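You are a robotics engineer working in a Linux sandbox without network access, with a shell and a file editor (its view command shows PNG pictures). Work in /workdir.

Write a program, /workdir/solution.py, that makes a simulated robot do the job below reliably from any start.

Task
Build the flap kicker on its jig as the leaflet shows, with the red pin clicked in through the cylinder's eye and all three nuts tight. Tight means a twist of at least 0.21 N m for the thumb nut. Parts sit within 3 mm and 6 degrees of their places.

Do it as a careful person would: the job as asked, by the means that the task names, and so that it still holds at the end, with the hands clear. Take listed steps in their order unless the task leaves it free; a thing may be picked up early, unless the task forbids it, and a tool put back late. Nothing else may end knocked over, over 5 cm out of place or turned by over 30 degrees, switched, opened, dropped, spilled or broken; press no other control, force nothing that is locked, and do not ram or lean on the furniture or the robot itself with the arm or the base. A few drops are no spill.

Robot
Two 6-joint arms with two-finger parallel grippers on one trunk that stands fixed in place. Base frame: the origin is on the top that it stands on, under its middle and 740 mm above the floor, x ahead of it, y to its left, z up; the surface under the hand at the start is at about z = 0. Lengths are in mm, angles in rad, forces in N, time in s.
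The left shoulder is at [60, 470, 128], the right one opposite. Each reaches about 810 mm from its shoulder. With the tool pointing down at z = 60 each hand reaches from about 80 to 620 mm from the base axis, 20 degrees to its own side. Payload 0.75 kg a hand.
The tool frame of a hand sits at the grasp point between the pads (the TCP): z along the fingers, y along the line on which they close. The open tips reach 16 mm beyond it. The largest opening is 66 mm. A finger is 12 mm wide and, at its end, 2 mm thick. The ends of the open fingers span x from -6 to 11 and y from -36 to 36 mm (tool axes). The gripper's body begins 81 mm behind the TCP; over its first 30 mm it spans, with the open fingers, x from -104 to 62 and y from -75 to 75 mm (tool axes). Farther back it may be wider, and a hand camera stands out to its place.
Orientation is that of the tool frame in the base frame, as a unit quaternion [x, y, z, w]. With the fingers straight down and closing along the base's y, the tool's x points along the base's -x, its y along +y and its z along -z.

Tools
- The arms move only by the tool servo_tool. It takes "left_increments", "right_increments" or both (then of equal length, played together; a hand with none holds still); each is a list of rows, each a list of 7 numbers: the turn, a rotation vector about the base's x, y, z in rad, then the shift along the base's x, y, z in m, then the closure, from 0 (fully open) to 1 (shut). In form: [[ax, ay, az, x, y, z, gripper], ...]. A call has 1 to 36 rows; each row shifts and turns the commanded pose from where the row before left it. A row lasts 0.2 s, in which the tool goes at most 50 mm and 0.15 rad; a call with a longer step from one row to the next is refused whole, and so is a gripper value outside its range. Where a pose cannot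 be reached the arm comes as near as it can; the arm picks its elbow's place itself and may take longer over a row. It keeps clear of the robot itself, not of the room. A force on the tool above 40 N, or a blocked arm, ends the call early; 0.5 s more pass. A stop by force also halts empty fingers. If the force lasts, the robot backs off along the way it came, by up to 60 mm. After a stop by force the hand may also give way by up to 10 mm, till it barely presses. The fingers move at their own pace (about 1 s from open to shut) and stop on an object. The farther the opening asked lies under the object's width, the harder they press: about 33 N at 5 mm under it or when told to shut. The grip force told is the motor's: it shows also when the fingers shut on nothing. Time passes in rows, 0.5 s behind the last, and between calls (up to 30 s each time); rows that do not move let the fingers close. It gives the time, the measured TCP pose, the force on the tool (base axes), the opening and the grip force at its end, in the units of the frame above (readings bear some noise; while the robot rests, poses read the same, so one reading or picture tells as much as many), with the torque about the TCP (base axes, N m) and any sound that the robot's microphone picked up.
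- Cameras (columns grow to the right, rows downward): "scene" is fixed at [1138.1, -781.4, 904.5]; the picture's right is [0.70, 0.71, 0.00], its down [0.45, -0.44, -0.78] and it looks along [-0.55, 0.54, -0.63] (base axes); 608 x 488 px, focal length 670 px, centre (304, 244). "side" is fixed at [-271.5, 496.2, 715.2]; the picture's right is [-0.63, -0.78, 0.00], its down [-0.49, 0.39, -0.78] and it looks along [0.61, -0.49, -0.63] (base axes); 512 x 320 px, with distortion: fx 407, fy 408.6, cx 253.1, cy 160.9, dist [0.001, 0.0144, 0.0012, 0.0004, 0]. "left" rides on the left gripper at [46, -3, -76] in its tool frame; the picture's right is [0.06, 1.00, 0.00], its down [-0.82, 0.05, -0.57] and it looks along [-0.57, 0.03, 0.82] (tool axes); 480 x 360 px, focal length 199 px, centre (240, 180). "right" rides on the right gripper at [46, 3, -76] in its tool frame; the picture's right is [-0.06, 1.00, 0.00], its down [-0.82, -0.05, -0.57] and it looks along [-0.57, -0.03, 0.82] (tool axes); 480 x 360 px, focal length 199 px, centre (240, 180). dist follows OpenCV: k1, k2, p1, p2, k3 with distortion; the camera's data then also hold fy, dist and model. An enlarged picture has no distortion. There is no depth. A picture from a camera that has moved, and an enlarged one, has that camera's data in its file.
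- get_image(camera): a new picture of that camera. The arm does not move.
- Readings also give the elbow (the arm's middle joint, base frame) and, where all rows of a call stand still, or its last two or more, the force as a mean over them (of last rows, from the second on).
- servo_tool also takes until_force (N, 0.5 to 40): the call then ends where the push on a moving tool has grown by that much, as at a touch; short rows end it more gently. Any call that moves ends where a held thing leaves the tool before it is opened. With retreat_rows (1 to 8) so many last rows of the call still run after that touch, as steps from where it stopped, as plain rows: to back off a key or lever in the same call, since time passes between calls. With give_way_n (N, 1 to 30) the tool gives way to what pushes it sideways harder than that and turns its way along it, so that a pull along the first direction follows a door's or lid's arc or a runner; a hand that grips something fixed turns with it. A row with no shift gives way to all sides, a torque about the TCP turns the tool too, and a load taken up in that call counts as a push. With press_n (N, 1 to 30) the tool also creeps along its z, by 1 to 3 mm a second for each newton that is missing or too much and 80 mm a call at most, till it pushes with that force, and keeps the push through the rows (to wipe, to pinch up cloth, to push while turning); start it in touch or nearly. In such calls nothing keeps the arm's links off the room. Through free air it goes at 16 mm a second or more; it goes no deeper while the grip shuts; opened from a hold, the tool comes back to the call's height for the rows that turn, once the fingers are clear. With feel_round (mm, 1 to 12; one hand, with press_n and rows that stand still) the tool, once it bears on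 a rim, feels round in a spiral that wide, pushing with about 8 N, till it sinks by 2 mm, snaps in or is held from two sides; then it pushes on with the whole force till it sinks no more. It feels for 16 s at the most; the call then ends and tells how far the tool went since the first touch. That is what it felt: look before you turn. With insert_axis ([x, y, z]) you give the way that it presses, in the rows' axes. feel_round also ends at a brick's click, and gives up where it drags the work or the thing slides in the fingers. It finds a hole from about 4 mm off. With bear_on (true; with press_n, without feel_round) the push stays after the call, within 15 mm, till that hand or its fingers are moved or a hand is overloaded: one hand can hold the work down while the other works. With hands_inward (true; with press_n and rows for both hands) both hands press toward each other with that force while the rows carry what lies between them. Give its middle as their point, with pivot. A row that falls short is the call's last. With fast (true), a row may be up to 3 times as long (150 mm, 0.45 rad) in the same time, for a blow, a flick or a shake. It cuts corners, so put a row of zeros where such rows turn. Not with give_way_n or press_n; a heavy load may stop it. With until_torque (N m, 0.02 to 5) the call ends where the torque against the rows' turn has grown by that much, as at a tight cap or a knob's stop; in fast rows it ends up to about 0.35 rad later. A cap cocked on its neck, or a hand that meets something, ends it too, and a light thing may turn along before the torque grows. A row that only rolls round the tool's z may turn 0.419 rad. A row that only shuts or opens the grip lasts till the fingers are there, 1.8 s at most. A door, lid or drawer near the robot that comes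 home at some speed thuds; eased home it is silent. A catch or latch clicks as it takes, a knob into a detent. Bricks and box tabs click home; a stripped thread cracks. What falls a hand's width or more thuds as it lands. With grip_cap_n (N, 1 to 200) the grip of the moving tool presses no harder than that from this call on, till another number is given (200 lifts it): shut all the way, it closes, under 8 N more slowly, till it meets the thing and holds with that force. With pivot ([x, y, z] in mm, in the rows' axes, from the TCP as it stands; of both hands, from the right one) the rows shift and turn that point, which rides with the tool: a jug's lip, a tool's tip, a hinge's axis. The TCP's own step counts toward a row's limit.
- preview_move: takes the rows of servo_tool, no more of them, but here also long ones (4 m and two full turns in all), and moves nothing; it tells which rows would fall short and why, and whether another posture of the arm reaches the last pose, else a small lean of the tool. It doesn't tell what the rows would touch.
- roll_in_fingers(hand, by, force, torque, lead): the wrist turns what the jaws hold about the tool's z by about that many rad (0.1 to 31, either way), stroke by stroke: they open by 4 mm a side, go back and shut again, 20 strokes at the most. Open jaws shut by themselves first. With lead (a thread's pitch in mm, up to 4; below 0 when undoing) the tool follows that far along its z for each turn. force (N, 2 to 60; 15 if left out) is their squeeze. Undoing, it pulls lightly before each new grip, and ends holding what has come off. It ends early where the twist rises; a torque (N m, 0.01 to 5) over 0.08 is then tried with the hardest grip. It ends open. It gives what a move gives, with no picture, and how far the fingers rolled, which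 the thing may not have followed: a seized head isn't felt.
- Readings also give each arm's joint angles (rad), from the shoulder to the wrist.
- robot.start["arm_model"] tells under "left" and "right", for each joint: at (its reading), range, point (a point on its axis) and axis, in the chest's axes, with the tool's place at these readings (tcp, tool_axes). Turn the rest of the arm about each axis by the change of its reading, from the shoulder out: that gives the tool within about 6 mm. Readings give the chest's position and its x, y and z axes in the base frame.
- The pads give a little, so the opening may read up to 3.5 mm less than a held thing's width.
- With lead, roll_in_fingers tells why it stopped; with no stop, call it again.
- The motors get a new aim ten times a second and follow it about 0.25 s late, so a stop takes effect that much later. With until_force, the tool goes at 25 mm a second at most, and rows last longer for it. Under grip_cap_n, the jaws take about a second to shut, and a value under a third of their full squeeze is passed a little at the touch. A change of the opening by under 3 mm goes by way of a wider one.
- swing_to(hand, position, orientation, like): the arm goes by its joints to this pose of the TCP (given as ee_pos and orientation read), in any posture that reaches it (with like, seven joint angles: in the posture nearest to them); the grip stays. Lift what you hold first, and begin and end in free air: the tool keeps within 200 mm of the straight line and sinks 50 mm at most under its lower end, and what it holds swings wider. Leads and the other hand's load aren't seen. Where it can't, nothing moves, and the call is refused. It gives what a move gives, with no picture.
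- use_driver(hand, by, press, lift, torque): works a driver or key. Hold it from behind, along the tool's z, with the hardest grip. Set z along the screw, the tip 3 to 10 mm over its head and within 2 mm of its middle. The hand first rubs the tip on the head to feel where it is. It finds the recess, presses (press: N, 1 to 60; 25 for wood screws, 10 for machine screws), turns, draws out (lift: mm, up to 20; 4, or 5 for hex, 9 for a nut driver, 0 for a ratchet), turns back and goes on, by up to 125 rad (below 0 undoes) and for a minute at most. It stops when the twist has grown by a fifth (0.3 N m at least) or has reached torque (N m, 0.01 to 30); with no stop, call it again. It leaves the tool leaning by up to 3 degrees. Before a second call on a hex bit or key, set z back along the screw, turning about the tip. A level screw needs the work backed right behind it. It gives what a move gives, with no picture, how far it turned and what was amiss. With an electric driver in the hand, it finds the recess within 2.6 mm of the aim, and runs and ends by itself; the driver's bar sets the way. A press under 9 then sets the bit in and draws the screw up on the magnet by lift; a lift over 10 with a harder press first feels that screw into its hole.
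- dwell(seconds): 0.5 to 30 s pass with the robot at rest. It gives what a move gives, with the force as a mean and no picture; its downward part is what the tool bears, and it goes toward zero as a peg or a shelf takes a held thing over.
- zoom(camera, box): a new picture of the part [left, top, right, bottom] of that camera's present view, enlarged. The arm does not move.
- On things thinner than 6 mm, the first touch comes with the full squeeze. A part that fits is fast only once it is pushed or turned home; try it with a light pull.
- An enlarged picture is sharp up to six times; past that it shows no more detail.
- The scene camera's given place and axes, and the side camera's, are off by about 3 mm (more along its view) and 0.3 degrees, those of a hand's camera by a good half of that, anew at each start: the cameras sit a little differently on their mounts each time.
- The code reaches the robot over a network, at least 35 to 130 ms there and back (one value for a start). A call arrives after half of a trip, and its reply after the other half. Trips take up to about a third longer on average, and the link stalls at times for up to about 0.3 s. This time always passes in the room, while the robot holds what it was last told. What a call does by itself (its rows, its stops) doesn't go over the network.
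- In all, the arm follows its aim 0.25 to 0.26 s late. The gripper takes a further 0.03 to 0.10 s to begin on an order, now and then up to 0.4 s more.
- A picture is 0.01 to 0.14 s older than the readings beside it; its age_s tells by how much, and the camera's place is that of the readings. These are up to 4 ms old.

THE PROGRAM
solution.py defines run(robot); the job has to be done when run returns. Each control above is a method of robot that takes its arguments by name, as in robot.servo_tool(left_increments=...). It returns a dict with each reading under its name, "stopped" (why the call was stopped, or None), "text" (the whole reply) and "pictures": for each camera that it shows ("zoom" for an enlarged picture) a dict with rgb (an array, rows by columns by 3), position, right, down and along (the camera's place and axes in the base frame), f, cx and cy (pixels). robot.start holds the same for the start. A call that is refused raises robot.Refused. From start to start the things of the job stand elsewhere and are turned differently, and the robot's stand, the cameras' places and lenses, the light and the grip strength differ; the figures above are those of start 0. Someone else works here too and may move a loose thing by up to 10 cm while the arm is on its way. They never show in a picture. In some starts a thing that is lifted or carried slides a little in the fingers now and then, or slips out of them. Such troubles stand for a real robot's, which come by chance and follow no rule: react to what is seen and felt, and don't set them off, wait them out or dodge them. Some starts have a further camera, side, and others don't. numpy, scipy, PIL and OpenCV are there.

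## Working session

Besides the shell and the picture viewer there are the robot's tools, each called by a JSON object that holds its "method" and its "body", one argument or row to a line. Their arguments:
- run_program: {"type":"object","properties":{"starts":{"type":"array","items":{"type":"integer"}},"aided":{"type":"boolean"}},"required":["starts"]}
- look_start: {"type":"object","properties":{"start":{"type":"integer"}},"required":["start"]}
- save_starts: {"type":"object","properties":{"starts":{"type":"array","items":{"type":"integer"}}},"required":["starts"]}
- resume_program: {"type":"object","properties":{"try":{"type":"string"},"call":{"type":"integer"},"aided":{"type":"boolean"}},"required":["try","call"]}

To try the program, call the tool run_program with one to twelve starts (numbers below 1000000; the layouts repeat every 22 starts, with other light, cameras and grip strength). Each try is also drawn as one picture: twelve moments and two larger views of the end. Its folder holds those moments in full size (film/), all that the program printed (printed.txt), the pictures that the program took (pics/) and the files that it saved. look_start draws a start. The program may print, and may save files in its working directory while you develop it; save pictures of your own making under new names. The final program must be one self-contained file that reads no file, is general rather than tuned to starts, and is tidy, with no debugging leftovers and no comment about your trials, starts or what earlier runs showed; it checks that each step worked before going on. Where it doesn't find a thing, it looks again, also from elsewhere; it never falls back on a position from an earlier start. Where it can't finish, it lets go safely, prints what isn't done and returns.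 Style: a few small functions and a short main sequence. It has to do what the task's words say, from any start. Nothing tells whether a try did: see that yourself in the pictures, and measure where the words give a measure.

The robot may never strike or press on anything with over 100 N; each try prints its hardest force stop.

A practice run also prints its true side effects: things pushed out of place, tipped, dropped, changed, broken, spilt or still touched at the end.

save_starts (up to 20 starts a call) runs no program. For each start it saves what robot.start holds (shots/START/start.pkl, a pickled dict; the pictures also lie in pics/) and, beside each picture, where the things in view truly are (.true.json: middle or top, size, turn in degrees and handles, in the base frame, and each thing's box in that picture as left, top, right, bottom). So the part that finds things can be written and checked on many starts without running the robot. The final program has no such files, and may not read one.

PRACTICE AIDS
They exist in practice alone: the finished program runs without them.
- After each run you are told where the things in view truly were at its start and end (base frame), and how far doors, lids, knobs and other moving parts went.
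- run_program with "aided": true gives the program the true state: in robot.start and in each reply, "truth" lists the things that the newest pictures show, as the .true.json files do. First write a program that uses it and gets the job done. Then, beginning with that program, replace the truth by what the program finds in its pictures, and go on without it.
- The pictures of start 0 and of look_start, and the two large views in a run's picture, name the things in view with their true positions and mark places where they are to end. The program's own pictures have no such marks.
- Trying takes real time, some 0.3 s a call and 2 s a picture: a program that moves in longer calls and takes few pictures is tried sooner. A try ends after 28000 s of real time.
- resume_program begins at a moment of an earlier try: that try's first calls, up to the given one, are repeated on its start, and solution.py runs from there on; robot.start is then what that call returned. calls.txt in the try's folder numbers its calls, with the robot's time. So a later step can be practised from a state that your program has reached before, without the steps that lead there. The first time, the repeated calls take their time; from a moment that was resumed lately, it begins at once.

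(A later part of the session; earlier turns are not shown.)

```bash
cd /workdir; cat src/40_vision.py src/50_plan.py src/60_calib.py
```

```text
# ---------------------------------------------------------------- vision

VIEW_SIZE = np.array([480, 360])


def camera_place(shot):
    T = shift(*shot["position"])
    T[:3, :3] = Rotation.from_matrix(np.transpose([shot["right"], shot["down"], shot["along"]])).as_matrix()
    return T


def sample(image, pixels):
    pixels = np.clip(pixels - 0.5, -9, 9999).astype(np.float32)
    return cv2.remap(image, pixels[..., 0], pixels[..., 1], cv2.INTER_LINEAR, borderMode=cv2.BORDER_REPLICATE)


class Picture:
    """A picture from a hand camera, with the camera's place and what may block its view."""

    def __init__(self, arm, shot):
        self.arm, self.q, self.gripper = arm, arm.q, gripper_shape(arm.opening)
        self.f, self.centre = shot["f"], np.array([shot["cx"], shot["cy"]])
        self.size = np.array(shot["rgb"].shape[1::-1])
        self.rgb = cv2.GaussianBlur(shot["rgb"].astype(np.float32), (0, 0), 0.7)
        self.tone = 16 * np.sqrt(self.rgb)

    @property
    def tool(self):
        return self.arm.tool(self.q)

    @property
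    def place(self):
        return self.tool @ self.arm.mount

    def project(self, points):
        """The pixels and depths of points."""
        seen = carry(inv(self.place), points)
        return self.centre + self.f * seen[..., :2] / np.maximum(seen[..., 2:], 1), seen[..., 2]

    def shows(self, points, blockers):
        pixels, depth = self.project(points)
        shown = np.all((pixels > 3) & (pixels < self.size - 3), -1) & (depth > 20)
        for shape, T in blockers:
            back = inv(T)
            shown[shown] = ~shape.hides(carry(back, points[shown]), carry(back, self.place[:3, 3]), 0.5)
        return shown


def snap(arm, points=None, margin=0.0):
    """A picture from the hand's camera, enlarged to these points and a margin around them."""
    if points is None:
        return Picture(arm, arm.robot.get_image(camera=arm.name)["pictures"][arm.name])
    lens = arm.robot.start["pictures"][arm.name]
    seen = carry(inv(arm.tool() @ arm.mount), points)
    scale = lens["f"] / np.maximum(seen[:, 2:], 20)
    pixels = seen[:, :2] * scale + (lens["cx"], lens["cy"])
    low, high = (np.clip(p, 0, VIEW_SIZE) for p in ((pixels - margin * scale).min(0), (pixels + margin * scale).max(0)))
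    size = np.ceil(np.clip(((high - low) / VIEW_SIZE).max(), 1 / 6, 0.99) * 120) * VIEW_SIZE / 120
    corner = np.clip((low + high - size) / 2, 0, VIEW_SIZE - size).round()
    box = [int(v) for v in (*corner, *corner + size)]
    return Picture(arm, arm.robot.zoom(camera=arm.name, box=box)["pictures"]["zoom"])


def find_edges(picture, pixels, normals, reach):
    """How far along each normal the clearest edge within reach lies, and how strong it is."""
    steps = np.arange(-np.ceil(reach) - 1, np.ceil(reach) + 1.1, 0.5)
    lines = pixels[:, None] + steps[:, None] * normals[:, None]
    along = (normals[:, ::-1] * [1, -1])[:, None]
    profile = sum(sample(picture.tone, lines + k * along) for k in (-1.2, 0, 1.2)) / 3
    slope = norm(profile[:, 2:] - profile[:, :-2], axis=-1) / np.sqrt(3)
    a, b, c, steps = slope[:, :-2], slope[:, 1:-1], slope[:, 2:], steps[2:-2]
    peaks = b * ((b >= a) & (b > c))
    best = np.argmax(np.sqrt(peaks) * np.exp(-0.5 * (steps / reach) ** 2), 1)
    a, b, c, peaks = (v[np.arange(len(pixels)), best] for v in (a, b, c, peaks))
    return steps[best] + 0.25 * np.clip((a - c) / np.minimum(a - 2 * b + c, -1e-6), -2, 2), peaks


def fit(shape, T, picture, spread, reaches, blockers=(), about=None):
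    """Moves a shape until its edges lie on those in the picture.

    spread tells how far the pose may be off (three turns and three shifts, in the frame about);
    reaches are the distances at which edges are sought, round by round.
    Gives the pose, the share of the edges that were found, and the information gained.
    """
    about = T if about is None else about
    start, total, prior = T, np.zeros(6), np.diag(1 / np.square(spread))
    edges = shape.seen_from(carry(inv(T), picture.place[:3, 3]))
    edges = edges[picture.shows(carry(T, edges[:, :3]), blockers)]
    if len(edges) < 12:
        return T, 0.0, 0 * prior
    for reach in reaches:
        points = carry(T, edges[:, :3])
        pixels, depth = picture.project(points)
        tangents = picture.project(points + 0.1 * edges[:, 3:] @ T[:3, :3].T)[0] - pixels
        normals = tangents[:, ::-1] * [1, -1] / (norm(tangents, axis=1, keepdims=True) + 1e-9)
        reach = max(1.8, reach * picture.f / np.median(depth))
        gaps, strength = find_edges(picture, pixels, normals, reach)
        pull = np.c_[normals * picture.f, -np.sum(normals * (pixels - picture.centre), 1)] / depth[:, None]
        pull = pull @ picture.place[:3, :3].T @ about[:3, :3]
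        J = np.c_[np.cross(carry(inv(about), points), pull), pull]
        trust, step = np.clip(strength / 2 - 0.35, 0, 1), np.zeros(6)
        for _ in range(6):
            miss = (gaps - J @ step) / (reach / 2.5)
            weight = trust / (1 + miss ** 2) ** 2 / reach ** 2
            information = J.T @ (weight[:, None] * J)
            step = np.linalg.solve(information + prior, J.T @ (weight * gaps) - prior @ total)
        total += step
        T = about @ to_pose(total) @ inv(about) @ start
    return T, np.mean(trust * (abs(miss) < 1.8)), information


COLOURS = {
    "blue": lambda r, g, b: b > 1.7 * r + 0.1,
    "red": lambda r, g, b: r > 1.9 * g + 0.1,
    "gold": lambda r, g, b: (r > 1.5 * b + 0.05) & (r < 1.9 * g),
    "dark": lambda r, g, b: r + g + b < 1.7,
    "grey": lambda r, g, b: (r + g + b > 1.7) & (r < 1.3 * b) & (b < 1.3 * r),
}


def free_view(picture):
    """Weights for the pixels that fade out toward the picture's border and the gripper's fingers."""
    free = np.pad(np.ones(picture.size[::-1] - 2, np.uint8), 1)
    for solid in picture.gripper.solids:
        pixels = picture.project(carry(picture.tool, solid))[0]
        cv2.fillConvexPoly(free, cv2.convexHull(np.clip(pixels, -3e4, 3e4).astype(np.int32)), 0)
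    return np.clip((cv2.distanceTransform(free, cv2.DIST_L2, 3) - 4) / 25, 0, 1)


class TopView:
    """Pictures merged into views from straight above, one for each height that is asked for."""
    DIRECTIONS = 12

    def __init__(self, pictures, low, high, cell=1.5):
        self.cell, self.layers = cell, {}
        self.pictures = [(picture, free_view(picture)) for picture in pictures]
        self.xy = np.stack(np.meshgrid(*(np.arange(a, b, cell) for a, b in zip(low, high)), indexing="ij"), -1)

    def layer(self, z):
        """For this height: in percent, where edges of each direction run and where each colour shows."""
        if z not in self.layers:
            sums = np.zeros(self.xy.shape[:2] + (6,), np.float32)
            for picture, free in self.pictures:
                self.merge(picture, free, z, sums)
            cos, sin, *colour, seen = np.moveaxis(sums / (sums[..., 5:] + 1e-4), -1, 0)
            layer = {name: test(*colour) & (seen > 0.5) for name, test in COLOURS.items()}
            for k, angle in enumerate(np.arange(self.DIRECTIONS) * 2 * np.pi / self.DIRECTIONS):
                layer[k] = cos * np.cos(angle) + sin * np.sin(angle)
            self.layers[z] = {name: (100 * field).astype(np.int8) for name, field in layer.items()}
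        return self.layers[z]

    def merge(self, picture, free, z, sums):
        coarse = self.xy[::8, ::8]
        cells = 8 * np.argwhere(sample(free, picture.project(np.insert(coarse, 2, z, -1))[0]) > 0)
        if not len(cells):
            return
        window = tuple(slice(max(0, a - 8), b + 8) for a, b in zip(cells.min(0), cells.max(0)))
        points = np.insert(self.xy[window], 2, z, -1)
        pixels, depth = picture.project(points)
        rays = picture.place[:3, 3] - points
        weight = sample(free, pixels) * (depth > 20) * (rays[..., Z] / norm(rays, axis=-1)) ** 6
        tone = sample(picture.tone, pixels)
        dx, dy = cv2.Sobel(tone, -1, 0, 1) / 8, cv2.Sobel(tone, -1, 1, 0) / 8
        xx, yy, xy = ((a * b) @ np.full(3, 1 / 3, np.float32) for a, b in ((dx, dx), (dy, dy), (dx, dy)))
        edges = np.dstack([yy - xx, -2 * xy]) / (xx + yy + 6)[..., None]
        colour = (tone / np.percentile(picture.tone[::4, ::4], 65, axis=(0, 1))) ** 2
        sums[window] += np.dstack([edges, colour, np.ones(weight.shape)]) * weight[..., None]

    def agreement(self, names, points):
        """For each place of the view, the mean of these layers at these points around it."""
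        total = np.zeros(self.xy.shape[:2], np.int16)
        h, w = total.shape
        for name, (i, j), z in zip(names, (points[:, :2] / self.cell).round().astype(int), points[:, Z]):
            total[max(0, -i):h - max(0, i), max(0, -j):w - max(0, j)] += \
                self.layer(3 * round(z / 3))[name][max(0, i):h - max(0, -i), max(0, j):w - max(0, -j)]
        return total / np.float32(100 * max(1, len(points)))

    def matches(self, shape, rest, yaws, allowed):
        """For each of the yaws: the best score and the pose of a shape that rests so."""
        edges, up = shape.seen_from(carry(inv(rest), (0, 0, 1e4))), rest[Z, :3]
        edges = edges[~shape.hides(edges[:, :3] + 6.5 * up, 1e4 * up, 0.7) & (abs(edges[:, 3:] @ up) < 0.8)]
        edges = edges[np.argsort(-edges[:, :3] @ up, kind="stable")]
        edges = edges[np.unique((carry(rest, edges[:, :3])[:, :2] / self.cell).round(), True, axis=0)[1]]
        edges = edges[::len(edges) // 200 + 1]
        shown = ~shape.hides(shape.spots + 1.5 * up, 1e4 * up, 0.5)
        colours, spots = np.array(shape.colours)[shown], shape.spots[shown]
        for T in turn(Z, np.array(yaws) * DEGREE) @ rest:
            x, y, _ = (edges[:, 3:] @ T[:3, :3].T).T
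            directions = (np.arctan2(y, x) / np.pi * self.DIRECTIONS).round().astype(int) % self.DIRECTIONS
            score = self.agreement(directions, carry(T, edges[:, :3])) + 0.5 * self.agreement(colours, carry(T, spots))
            cell = np.unravel_index(np.where(allowed, score, -1).argmax(), score.shape)
            yield score[cell], shift(*self.xy[cell]) @ T

    def search(self, *what):
        return max(self.matches(*what), key=lambda match: match[0])


# ---------------------------------------------------------------- keeping clear

def skin(solid, pitch):
    """Points on the surface of a solid that is given as two rings of corners, one above the other."""
    low, high = np.split(np.array(solid, float), 2)
    rings = np.linspace(low, high, int(norm(high - low, axis=1).max() / pitch) + 2)
    return np.vstack([np.linspace(a, b, int(norm(b - a) / pitch) + 2)[1:]
                      for ring in rings for a, b in zip(ring, np.roll(ring, -1, 0))])


def box_skin(x0, x1, y, z0, z1, pitch=16):
    corners = rectangle(x0, x1, -y, y)
    return skin(np.r_[at_height(corners, z0), at_height(corners, z1)], pitch)


HAND_BODY = np.vstack([box_skin(-28, 28, 82, -105, -68), box_skin(28, 68, 28, -100, -66),
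                       box_skin(-118, -28, 33, -140, -88), box_skin(-42, 42, 52, -230, -120, 40)])
ELBOW_TO_WRIST = box_skin(-40, 40, 40, 0, FOREARM, 50)
DICE = np.random.default_rng(0)


def hand_points(opening):
    points = [HAND_BODY]
    for side in (1, -1):
        lower, upper = finger_corners(opening, side)
        points += [skin(lower, 6), skin(upper[:8], 12)]
    return np.vstack(points)


class Room:
    """Height maps of what stands on the table, grown by margins, and what it costs to be within each."""
    MARGINS, COSTS, CELL, HALF = (1, 4, 8, 14, 24), (1000, 4, 1.5, 0.6, 0.2), 2, 1000

    def __init__(self, placed):
        count = 2 * self.HALF // self.CELL
        height = np.full((count, count), -99, np.float32)
        for shape, T in placed:
            for solid, planes in zip(shape.solids, shape.planes):
                corners, planes = carry(T, solid), planes @ inv(T)
                (i0, j0), (i1, j1) = self.cells(corners.min(0)), self.cells(corners.max(0)) + 1
                xy = np.moveaxis(np.mgrid[i0:i1, j0:j1], 0, -1) * self.CELL - self.HALF
                up = planes[:, Z] + 1e-7
                z = -(xy @ planes[:, :2].T + planes[:, 3]) / up
                top, bottom = z[..., up > 0].min(-1), z[..., up < 0].max(-1)
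                height[i0:i1, j0:j1] = np.maximum(height[i0:i1, j0:j1], np.where(top > bottom, top, -99))
        self.maps = np.array([cv2.dilate(height, cv2.getStructuringElement(cv2.MORPH_ELLIPSE, (m | 1, m | 1))) + m
                              for m in self.MARGINS]).reshape(len(self.MARGINS), -1)

    def cells(self, points):
        return ((np.clip(points[..., :2], -self.HALF, self.HALF - 4) + self.HALF) / self.CELL + 0.5).astype(int)

    def heights(self, xy):
        """How high things stand at these places."""
        return np.maximum(self.maps[1, self.cells(xy) @ (2 * self.HALF // self.CELL, 1)] - self.MARGINS[1], 0)

    def crowding(self, points):
        """What it costs to have these points where they are; there is one cost for each set of points."""
        cells, z = self.cells(points) @ (2 * self.HALF // self.CELL, 1), points[..., Z]
        near = (z < self.maps[:, cells]).any(-1)
        return np.tensordot(self.COSTS, near, 1) + 1000 * (z < 1).any(-1)


def strain(arm, tools, leeway=0.0):
    """How awkward the arm's postures are for these tool poses; 1000 or more where it cannot reach."""
    q = arm.joints(tools)
    slack = np.minimum(q - LOWEST, HIGHEST - q)
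    return (np.exp(-np.maximum(slack, 0) / 0.15).sum(-1) + 0.12 * q[..., 5] ** 2 + 0.5 * q[..., 3] ** 2
            + 1000 * (slack < -leeway).any(-1))


def rate(arm, tools, room, points):
    """The cost of each tool pose: its posture, and how close these points of the hand come to anything."""
    cost = strain(arm, tools)
    for part in np.array_split(np.flatnonzero(cost < 1000), len(tools) // 300 + 1):
        elbows = arm.base @ links(arm.joints(tools[part]), arm.side)[0]
        cost[part] += room.crowding(carry(tools[part], points)) + room.crowding(carry(elbows, ELBOW_TO_WRIST))
    return cost


def travel(arm, tool, room, load=np.zeros((0, 3))):
    """Takes the hand, and the points of its load, to a pose on the lowest route that is clear."""
    goal, points = arm.joints(tool), np.vstack([hand_points(max(arm.opening, (1 - arm.closure) * FULL_OPENING)), load])

    def crowding(path):
        elbows, _, tools = (arm.base @ T for T in links(path + arm.offsets, arm.side))
        return room.crowding(carry(tools, points)) + room.crowding(carry(elbows, ELBOW_TO_WRIST))

    def route(height, detour=None):
        top = max(arm.tool()[Z, 3], tool[Z, 3]) + height
        vias = [arm.joints(shift(z=max(0, top - T[Z, 3])) @ T) for T in (arm.tool(), tool)]
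        if detour is not None:
            vias.insert(1, np.mean(vias, 0) + detour)
        knots = [arm.q, *np.clip(vias, np.minimum(LOWEST, np.minimum(arm.q, goal)), HIGHEST), goal]
        path = np.vstack([np.linspace(a, b, int(abs(b - a).max() / 0.03) + 1) for a, b in zip(knots, knots[1:])])
        return crowding(path).sum() + 0.02 * len(path), knots[1:]

    heights = (-999, 0, 30, 60, 100, 150, 240)
    routes = [route(height) for height in heights]
    if min(cost for cost, _ in routes) > 1000:
        routes += [route(DICE.choice(heights), DICE.normal(0, (0.4, 0.3, 0.3, 0.3, 0.3, 0.8))) for _ in range(80)]
    arm.go(*min(routes, key=lambda pair: pair[0])[1])


def attitudes(headings, pitches, rolls=(0,)):
    """Tool attitudes: the fingers point down, tipped ahead by pitch and sideways by roll (degrees)."""
    h, p, r = np.transpose(list(itertools.product(headings, pitches, rolls))) * DEGREE
    return turn(Z, h) @ turn(Y, -p) @ turn(X, r) @ DOWN


SIGHT_LINE = np.array([-0.22, 0, 0.975])  # in the tool's frame: the middle of the camera's free view


def viewpoint(arm, target, distance, room, extra=lambda tools: 0):
    """A good tool pose for looking at a point, from straight above if it can be had."""
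    tools = attitudes(range(0, 360, 15), range(-30, 50, 10), range(-40, 41, 10))
    sight = tools[:, :3, :3] @ SIGHT_LINE
    tools[:, :3, 3] = target - distance * sight - tools[:, :3, :3] @ arm.mount[:3, 3]
    cost = strain(arm, tools) + 12 * (1 + sight[:, Z]) + 0.7 * abs(arm.joints(tools) - arm.q).max(1) + extra(tools)
    few = np.argsort(cost)[:200]
    cost = cost[few] + 3 * (rate(arm, tools[few], room, hand_points(arm.opening)) - strain(arm, tools[few]))
    if cost.min() >= 1000:
        raise Trouble(f"the {arm.name} hand cannot look at {np.round(target)}")
    return tools[few[cost.argmin()]]


# ---------------------------------------------------------------- calibration

JIG = jig_shape()
JIG_MIDDLE = np.array([55, 0, 30])
TILT, SLIDE = 0.003, 1.0  # how far a calibrated camera may be off


def find_mount(arm):
    """Finds where the camera sits on the hand from where it sees the open fingers."""
    picture = Picture(arm, arm.robot.start["pictures"][arm.name])
    fingers = gripper_shape(arm.opening)
    fingers.planes = []
    T, found, _ = fit(fingers, arm.tool(), picture, [TILT] * 3 + [3] * 3, (6, 4, 2, 1, 0.5, 0.5), about=picture.place)
    if found > 0.6:
        arm.mount = arm.first_mount = inv(T) @ picture.place


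def sight_jig(picture, span, turns):
    """Where the jig shows that the camera really stood, and how sure that is; None if it is not seen."""
    view = TopView([picture], (-span - 30, -span - 175), (span + 180, span + 175), 2 + span // 150)
    score, T = view.search(JIG, shift(), turns, norm(view.xy, axis=-1) < span)
    T, found, information = fit(JIG, T, picture, [0.05] * 3 + [15] * 3, (5, 4, 3, 2, 1.5, 1, 0.7, 0.7),
                                [(picture.gripper, picture.tool)], picture.place)
    if found < 0.45:
        return None
    doubt = inv(information + 1e-6 * np.eye(6)) + np.diag(np.square([0.0017] * 3 + [0.4] * 3))
    return picture.q, inv(T) @ picture.place, np.linalg.cholesky(inv(doubt)).T


def adjust(arm, sightings):
    """Fits the arm's base, its joints' offsets and its camera's mount to sightings of the jig."""
    spread = np.array([0.002, 0.002, 1, 500, 500, 1] + [1e-4, 0.007, 0.007, 0.05, 0.05, 0.05] + [TILT] * 3 + [0.7] * 3)

    def misses(x):
        arm.base, arm.offsets, arm.mount = to_pose(x[:6]), x[6:12], arm.first_mount @ to_pose(x[12:])
        return np.concatenate([x / spread] + [weight @ to_vector(inv(arm.tool(q) @ arm.mount) @ place)
                                              for q, place, weight in sightings])

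    guess = np.r_[to_vector(arm.base), arm.offsets, to_vector(inv(arm.first_mount) @ arm.mount)]
    result = least_squares(misses, guess, x_scale=np.minimum(spread, [0.02] * 3 + [9] * 3 + [1] * 12), loss="soft_l1", f_scale=2, max_nfev=25)
    return norm(misses(result.x)[18:].reshape(-1, 6), axis=1)


def unseen_room(arm):
    return Room([(unseen_shape(), shift()), (robot_shape(), arm.base)])


def calibrate(arm):
    """Looks at the jig from several postures to learn where it stands and how the arm errs."""
    room = unseen_room(arm)
    for aside in (0, 150, -150):
        travel(arm, viewpoint(arm, JIG_MIDDLE + (0, aside, 0), 450, room), room)
        first = sight_jig(snap(arm, JIG_MIDDLE + [(0, aside, 0)], 300), 250, range(-40, 41, 4))
        if first:
            break
    else:
        raise Trouble("the jig is not to be seen")
    adjust(arm, [first])
    pictures, room = [], unseen_room(arm)
    for _ in range(9):
        def sameness(tools):
            seen = np.array([first[0]] + [picture.q for picture in pictures])
            return -5 * norm((arm.joints(tools)[:, None] - seen) * (3, 1.5, 1, 1, 0.5, 0.2), axis=-1).min(1)

        travel(arm, viewpoint(arm, JIG_MIDDLE, 330, room, sameness), room)
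        pictures.append(snap(arm, JIG.corners(), 10))
        sightings = [s for s in (sight_jig(picture, 40, range(-6, 7, 2)) for picture in pictures) if s]
        misses = adjust(arm, sightings or [first])
        if np.sum(misses < 5) >= 4:
            return
    raise Trouble(f"the {arm.name} arm's views of the jig do not agree")
```

```bash
cd /workdir; cat src/65_parts.py src/70_world.py src/75_grips.py src/78_look.py
```

```text
# ---------------------------------------------------------------- the parts

Grip = namedtuple("Grip", "tool width cost")  # the tool's pose in the part's frame, and the width it closes on
SHALLOW = PAD + (0, 0, 2.5)


def opening_for(width):
    return min(FULL_OPENING, width + 14)


def grips_on(middle, width, across=(0,), rolls=(0,), pad=PAD, cost=0.0):
    """The fingers close on the point middle, along the part's y axis once that is turned by across."""
    return [Grip(shift(*middle) @ turn(Z, heading * DEGREE) @ turn(X, roll * DEGREE) @ turn(Y, pitch * DEGREE)
                 @ DOWN @ shift(*np.negative(pad)), width, cost)
            for heading in across for roll in rolls for pitch in range(-180, 180, 5)]


class Kind:
    """A kind of part: how it is recognised, how it may be gripped, and how it may rest.

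    A rest is given by the direction in the part that points down; the first is the one it comes in.
    Stages are the rests in which a hand may set it down.
    """

    def __init__(self, name, shape, least_score, grips, rests=((0, 0, -1),), stages=(), round=False, flips=False):
        self.name, self.shape, self.least_score, self.round = name, shape, least_score, round
        self.skin = np.vstack([skin(solid, 8) for solid in shape.solids])
        self.middle = shape.spots.mean(0)
        self.radius = norm(self.skin - self.middle, axis=1).max()
        self.rests = [self.resting(down) for down in rests]
        self.stages = [self.resting(down) for down in (rests[0], *stages)]
        self.symmetries = turn(Z, np.arange(0, 360, 15 if round else 360) * DEGREE)
        if flips:
            self.symmetries = np.r_[self.symmetries, self.symmetries @ shift(*2 * self.middle) @ turn(X, np.pi)]
        self.hands = {grip.width: hand_points(opening_for(grip.width)) for grip in grips[::72]}
        self.grips = [grip for grip in grips if not shape.contains(carry(grip.tool, self.hands[grip.width]), 2).any()]

    def resting(self, down):
        T = to_pose([*Rotation.align_vectors([(0, 0, -1)], [down])[0].as_rotvec(), 0, 0, 0])
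        return shift(*-carry(T, self.middle)[:2], -carry(T, self.skin)[:, Z].min()) @ T

    def apart(self, a, b):
        """How far two poses of such a part are from being the same."""
        points = self.skin[::len(self.skin) // 20]
        return norm(carry(a @ self.symmetries, points) - carry(b, points), axis=-1).max(1).min()

    def yaws(self, rest):
        """The turns, in degrees, that can be told apart in this rest."""
        return [0] if self.round and abs(rest[Z, Z]) > 0.9 else range(0, 360, int(np.clip(320 / self.radius, 2, 12)))


UPRIGHT, LYING, UPSIDE_DOWN = (0, 0, -1), (1, 0, 0), (0, 0, 1)
PLATE = Kind("top plate", plate_shape(), 1.0,
             grips_on((0, 0, 4.5), 57, (90, 270)) + grips_on((0, 0, 5), 57, (90, 270), pad=SHALLOW, cost=4))
CYLINDER = Kind("cylinder", cylinder_shape(), 0.92,
                grips_on((96, 0, 14), 26, (0, 180), (-15, -8, 0, 8, 15))
                + grips_on((96, 0, 14), 26, (0, 180), (-60, 60), SHALLOW, 4),
                [UPRIGHT, (0, 1, 0), (0, -1, 0)], [(0, 0.5, -0.87), (0, -0.5, -0.87)])
BUSH = Kind("bush", bush_shape(), 0.95, grips_on((0, 0, 22), 34), [UPRIGHT, LYING], round=True, flips=True)
FINGER = Kind("flap finger", finger_shape(), 1.05,
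              grips_on((0, -24, 13), 7.7, (90, 270)) + grips_on((0, 0, 15), 43.4, (90, 270), cost=1)
              + grips_on((14.5, 0, 15), 17.5, (0, 180), cost=2) + grips_on((-14.5, 0, 15), 17.5, (0, 180), cost=2),
              [UPRIGHT, (0, 1, 0), (0.9, -0.43, 0), (-1, -0.04, 0), UPSIDE_DOWN], [(0, 1, 0)])
PIN = Kind("pin", pin_shape(), 0.75, grips_on((0, 0, 10), 18), [(1, 0, -0.13)], round=True)
ROLLER = Kind("roller", tube_shape(18, 6.5, 25, "dark"), 1.0, grips_on((0, 0, 13), 36), [UPRIGHT, LYING], round=True, flips=True)
NUT = Kind("nut", nut_shape(), 1.15, grips_on((0, 0, 10.5), 29.4) + grips_on((0, 0, 8.5), 29.4, pad=SHALLOW, cost=4),
           [UPRIGHT, LYING, UPSIDE_DOWN], [LYING], round=True)
SLEEVE = Kind("sleeve", tube_shape(9.5, 4.5, 26, "grey"), 1.05, grips_on((0, 0, 14), 19), [UPRIGHT, LYING], round=True, flips=True)
KINDS = [PLATE, CYLINDER, BUSH, FINGER, PIN, ROLLER, NUT, SLEEVE]
FINGER_PLACE = (DOWELS[0] + DOWELS[1]) / 2 @ turn(Z, np.arctan2(*(DOWELS[1] - DOWELS[0])[[Y, X], 3]))


class Part:
    """One part and where it is.

    It first touches at entry above its goal, slides down to its goal, and is fastened from there down to its home.
    """

    def __init__(self, kind, place, height, entry, travel=0):
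        self.kind, self.entry, self.travel = kind, entry, travel
        self.home, self.goal = place @ shift(z=height), place @ shift(z=height + travel)
        self.pose, self.last_seen, self.fitted, self.fastened, self.mishaps = None, None, False, not travel, 0

    @property
    def done(self):
        return self.fitted and self.fastened


def leaflet_steps():
    """The parts in the leaflet's order."""
    return [Part(BUSH, BIG_HOLE, 23, 7),
            *(Part(SLEEVE, stud, LOWER_TOP, STUD_TOP - LOWER_TOP) for stud in STUDS[:2]),
            Part(ROLLER, STUDS[2], LOWER_TOP, STUD_TOP - LOWER_TOP),
            Part(FINGER, FINGER_PLACE, LOWER_TOP, 15.7),
            Part(CYLINDER, RAM_AXIS, 29, 15),
            Part(PLATE, shift(), UPPER_TOP - 8, STUD_TOP - UPPER_TOP + 8),
            Part(PIN, PIN_HOLE, UPPER_TOP, 26, travel=20),
            *(Part(NUT, stud, UPPER_TOP, 7.7, travel=7.5) for stud in STUDS)]


# ---------------------------------------------------------------- the bench

PARKED = np.array([0.1, -0.55, 2.0, 0, 1.6, 0])
REST_TOP = 18
LEVELS = (0, 10.5, REST_TOP, LOWER_TOP - 2, UPPER_TOP)  # the heights of the surfaces that a part may land on
TILES = [(120, 160), (310, 120), (500, 140), (500, 420), (290, 420)]


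class Bench:
    """The two arms and all that is known to stand on the table."""

    def __init__(self, robot):
        self.arms = [Arm(robot, "right"), Arm(robot, "left")]
        self.parts, self.scenery = leaflet_steps(), []

    def things(self, without=None):
        """The shapes, with their poses, of all that stands still."""
        return [(JIG, shift()), (robot_shape(), self.arms[0].base), *self.scenery,
                *((part.kind.shape, part.pose) for part in self.parts if part.pose is not None and part is not without)]

    def room(self, without=None):
        return Room(self.things(without)) if self.scenery else unseen_room(self.arms[0])

    def heard(self, sound):
        return any(sound in arm.sounds for arm in self.arms)

    def park(self, arm):
        if not arm.parked:
            travel(arm, arm.tool(PARKED), self.room())
            arm.reset(PARKED)
            arm.parked = True

    def use(self, arm):
        """Gets the other arm out of this one's way."""
        self.park(self.arms[arm is self.arms[0]])


def survey(bench, arm, offset=(0, 0)):
    """Pictures of the arm's half of the table."""
    bench.use(arm)
    pictures, room = [], bench.room()
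    for x, y in np.add(TILES, offset):
        middle = carry(arm.base, (x, y * arm.side, 0))
        travel(arm, viewpoint(arm, middle, 480, room, lambda tools: 4 * abs(tools[:, Y, X])), room)
        pictures.append(snap(arm, middle + at_height(circle(180), 0)))
    return pictures


def table_view(bench, pictures):
    x, y = bench.arms[0].base[:2, 3]
    return TopView(pictures, (x - 60, y - 640), (x + 740, y + 640))


def spot_scenery(bench, view):
    """Finds the leaflet, the plate's rest and the pin block, which the hands have to keep clear of."""
    leaflet, block, plate = leaflet_shape(), block_shape(), next(part for part in bench.parts if part.kind is PLATE)
    bench.scenery.append((leaflet, view.search(leaflet, shift(), range(-25, 26), view.xy[..., X] > 190)[1]))
    spot_parts(bench, view, [plate], REST_TOP)
    if plate.pose is not None:
        bench.scenery.append((rest_shape(), plate.pose))
    score, T = view.search(block, shift(), range(0, 90, 6), bench.room().heights(view.xy) == 0)
    if score > 1.1:
        bench.scenery.append((block, T))


def spot_parts(bench, view, parts, height=0):
    """Gives those of these parts a pose that show in the view, resting the way they come."""
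    for part in sorted(parts, key=lambda part: KINDS.index(part.kind)):
        kind, rest = part.kind, shift(z=height) @ part.kind.rests[0]
        score, T = view.search(kind.shape, rest, kind.yaws(rest), bench.room().heights(view.xy) == 0)
        if score > kind.least_score:
            part.pose = T


def get_bearings(bench):
    """Calibrates both arms on the jig and finds everything on the table."""
    pictures = []
    for arm in bench.arms:
        find_mount(arm)
    for arm in bench.arms:
        arm.base = bench.arms[0].base
        bench.use(arm)
        calibrate(arm)
        pictures += survey(bench, arm)
    view = table_view(bench, pictures)
    spot_scenery(bench, view)
    spot_parts(bench, view, [part for part in bench.parts if part.pose is None])


# ---------------------------------------------------------------- choosing grips

STAND_OFF, HOVER = 55, 20  # how far from a grip, and how high over a part's entry, the hand stops to look
RELAY_COST = 7
Move = namedtuple("Move", "arm grip pose place final")  # a part goes from pose to place: its goal, or a relay


def grip_costs(arm, kind, pose, room, lift):
    """For each grip on a part at this pose: its cost, and the part's pose as turned to suit it best."""
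    poses = pose @ kind.symmetries
    tools, widths, costs = (np.array(column) for column in zip(*kind.grips))
    tools = poses[:, None] @ tools
    tilt = np.arccos(np.clip(-tools[..., Z, Z], -1, 1)) / DEGREE
    some = (tilt < 66) & (abs(tools[..., Z, Y]) < 0.55)
    some[some] = (strain(arm, shift(z=lift) @ tools[some]) < 1000) & (strain(arm, tools[some] @ shift(z=-STAND_OFF)) < 1000)
    slant = 1 + tools[..., Z, :3] @ SIGHT_LINE
    cost = costs / 2 + (tilt / 28) ** 2 + 20 * tools[..., Z, Y] ** 2 + 5 * slant ** 2 + 1e4 * ~some
    for width, hand in kind.hands.items():
        cost[some & (widths == width)] += rate(arm, tools[some & (widths == width)], room, hand)
    return cost.min(0), poses[cost.argmin(0)]


def relay_places(bench, part, rest, room):
    """Free places on the table where a part may be set down in this rest, to be taken anew."""
    kind, base = part.kind, bench.arms[0].base
    spots = carry(base, at_height(np.mgrid[100:500:20, -300:301:20].reshape(2, -1).T, 0))
    far = np.max([norm(spots - carry(base, np.multiply(SHOULDER, (1, side, 0))), axis=1) for side in (1, -1)], 0)
    spots = spots[np.argsort(far + 0.1 * norm(spots - part.goal[:3, 3], axis=1))]
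    spots = np.array([shift(x, y) for x, y, _ in [carry(part.pose, kind.middle), *spots]])
    places, yaws = [], range(0, 360, 45) if len(kind.yaws(rest)) > 1 else [0]
    for yaw in yaws:
        poses = spots @ turn(Z, yaw * DEGREE) @ rest
        poses = poses[room.crowding(carry(poses, kind.skin) + (0, 0, 2)) < 0.5]
        for _ in range(4 if len(yaws) > 1 else 12):
            if len(poses):
                places.append(poses[0])
                poses = poses[norm(poses[:, :2, 3] - poses[0, :2, 3], axis=1) > 45]
    return places


def choose_move(bench, part):
    """The cheapest way to bring a part to its goal, or nearer to that; repeated mishaps make it try other ways."""
    kind, room, options, whim = part.kind, bench.room(without=part), [], 2 * max(0, part.mishaps - 1)
    takes = [grip_costs(arm, kind, part.pose, room, 40) for arm in bench.arms]
    fits = [grip_costs(arm, kind, part.goal, room, part.entry + HOVER) for arm in bench.arms]

    def consider(puts, extra, final):
        for arm, (take, poses), (put, places) in zip(bench.arms, takes, puts):
            costs = take + put + whim * DICE.random(len(take))
            best = costs.argmin()
            cost = costs[best] + extra + 0.5 * arm.parked + whim * DICE.random()
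            options.append((cost, Move(arm, kind.grips[best], poses[best], places[best], final)))

    consider(fits, 0, True)
    for rank, rest in enumerate(kind.stages):
        if min(cost for cost, _ in options) < RELAY_COST + 2 + 40 * rank:
            break
        for place in relay_places(bench, part, rest, room):
            there = [grip_costs(arm, kind, place, room, 40) for arm in bench.arms]
            onward = min(50, *((again[0] + fit[0]).min() for again, fit in zip(there, fits)))
            consider(there, RELAY_COST + onward + 10 * rank, False)
    cost, move = min(options, key=lambda option: option[0])
    if cost >= 1000:
        raise Trouble(f"no hand can bring the {kind.name} to its place")
    return move


# ---------------------------------------------------------------- looking closely

def refine(picture, shape, T, spread, about, others, tries=()):
    """Fits a shape near this pose; gives its pose and the share of its edges that were found.

    The fit also starts from two poses aside in each of the directions named by tries.
    """
    steps = [np.zeros(6)] + [sign * np.diag(spread)[k] for k in tries for sign in (1, -1)]
    fits = [fit(shape, about @ to_pose(step) @ inv(about) @ T, picture, spread, (3, 2.5, 2, 1.2, 0.7, 0.5),
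                [(picture.gripper, picture.tool), *others], about)[:2] for step in steps]
    return fits[np.argmax([found - 0.02 * step.any() for (_, found), step in zip(fits, steps)])]


def snap_part(arm, kind, pose):
    return snap(arm, carry(pose, kind.skin), 12)


def see_loose(bench, arm, part, pose):
    """Where a part lies that should be near this pose, and the share of its edges that were found."""
    kind, picture, others = part.kind, snap_part(arm, part.kind, pose), bench.things(part)
    about, yaw = shift(*carry(pose, kind.middle)), 5 / kind.radius if len(kind.yaws(pose)) > 1 else 0.003
    pose, found = refine(picture, kind.shape, pose, (0.003, 0.003, yaw, 4, 4, 0.8), about, others, (2, 3, 4))
    if found < 0.65:
        tipped, more = refine(picture, kind.shape, pose, (0.12, 0.12, yaw, 4, 4, 5), about, others, range(6))
        if more > found + 0.15 and carry(tipped, kind.skin)[:, Z].min() > -3:
            return tipped, more
    return pose, found


def see_held(arm, part, held):
    """The part's pose in the tool's frame, which may have changed from held."""
    tool, shape = arm.tool(), part.kind.shape
    picture, about = snap_part(arm, part.kind, tool @ held), tool @ shift(*PAD)
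    pose, found = refine(picture, shape, tool @ held, (0.015, 0.07, 0.015, 2, 0.3, 2), about, [], (1, 3, 5))
    if found < 0.65:
        slid, more = refine(picture, shape, pose, (0.05, 0.2, 0.05, 6, 0.5, 6), about, [], (1, 3, 5))
        pose, found = (slid, more) if more > found + 0.1 else (pose, found)
    if found < 0.4:
        raise Trouble(f"the {part.kind.name} is not in the fingers as it should be")
    return inv(tool) @ pose


def see_assembly(bench, arm, place, others=(), reach=70):
    """The pose at which the jig and the parts on it show from here; it tells the arm's remaining error."""
    shape = Shape()
    for other, T in [(JIG, shift())] + [(part.kind.shape, part.pose) for part in bench.parts if part.fitted]:
        shape.include(other, T)
    picture = snap(arm, carry(place, at_height(circle(reach), 0)), 12)
    pose, found = refine(picture, shape, shift(), [TILT] * 3 + [1.2] * 3, place, others)
    return pose if found > 0.3 else shift()


def see_seated(bench, arm, part):
    """Looks whether a part sits in its place, and how deep; if not, notes where it is, as far as that shows."""
    kind, places = part.kind, above(part.home, *np.arange(0, part.travel + 1, 6.5))
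    picture = snap(arm, carry(np.array(places), kind.skin).reshape(-1, 3), 12)
    seen, found = max((refine(picture, kind.shape, T, (0.02, 0.02, 0.01, 1.2, 1.2, 3), shift(*carry(T, kind.middle)),
                              bench.things(part), (5,)) for T in places), key=lambda pair: pair[1])
    place = shift(z=np.clip((seen - part.home)[Z, 3], 0, part.travel)) @ part.home
    part.fitted = found > 0.45 and abs(carry(seen - place, kind.skin) / (3.5, 3.5, 6)).max() < 1
    part.pose = place if part.fitted else seen if found > 0.55 else None
    part.last_seen = part.home[:3, 3]


def look_down(bench, place, distance):
    """Brings the nearer hand's camera over a place; gives that arm."""
    arm = bench.arms[int(carry(inv(bench.arms[0].base), place)[Y] > 0)]
    bench.use(arm)
    arm.grip(FULL_OPENING, move=False)
    travel(arm, viewpoint(arm, place, distance, bench.room()), bench.room())
    return arm


def guesses_in(bench, part, picture, xy, reach):
    """The likeliest poses of a part near a place, in any rest, on the table or on what stands there, with scores."""
    kind, guesses, distinct = part.kind, [], []
    view = TopView([picture], xy - reach - kind.radius, xy + reach + kind.radius)
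    heights = bench.room(part).heights(view.xy)
    supports = cv2.dilate(heights, np.ones((int(kind.radius / view.cell) | 1,) * 2))
    loose = Room([(p.kind.shape, p.pose) for p in bench.parts if p.pose is not None and p.kind is not PLATE])
    free = (norm(view.xy - xy, axis=-1) < reach) & (loose.heights(view.xy) < np.maximum(heights, 1))
    for level in LEVELS:
        allowed = free & ((abs(heights - level) < 3) | (abs(supports - level) < 3))
        for rest in kind.rests if allowed.sum() > 200 else ():
            guesses += view.matches(kind.shape, shift(z=level) @ rest, kind.yaws(rest), allowed)
    for score, T in sorted(guesses, key=lambda guess: -guess[0]):
        if score > 0.7 * kind.least_score and all(kind.apart(T, other) > 0.4 * kind.radius for _, other in distinct):
            distinct.append((score, T))
        if len(distinct) == 10:
            break
    return distinct


def find_around(bench, part, place, reach=180):
    """Seeks a part near a place, and looks closely at each guess; gives its pose or None."""
    arm, best, pose = look_down(bench, place, 400), 0, None
    for score, T in guesses_in(bench, part, snap(arm, place + at_height(circle(reach), 0)), place[:2], reach):
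        if best < 0.85 + 0.4 * score:
            T, found = see_loose(bench, arm, part, T)
            if found > 0.55 and found + 0.4 * score > best:
                best, pose = found + 0.4 * score, T
    return pose


def search(bench, part):
    """Looks for a part: in its place if it was near that, around where it was last, then all over the table."""
    places = [carry(bench.arms[0].base, (x, y * side, 0)) for side in (1, -1) for x, y in TILES + [(100, 300)]]
    if part.last_seen is not None:
        near = part.last_seen * (1, 1, 0)
        places = [near] + sorted(places, key=lambda place: norm(place - near))
        if norm(near[:2] - part.home[:2, 3]) < 80:
            see_seated(bench, look_down(bench, carry(part.home, part.kind.middle), 140 + part.kind.radius), part)
    for place in places:
        if part.pose is None:
            part.pose = find_around(bench, part, place + (*DICE.normal(0, 15, 2), 0))
    if part.pose is None:
        raise Trouble(f"the {part.kind.name} is not to be found")
```

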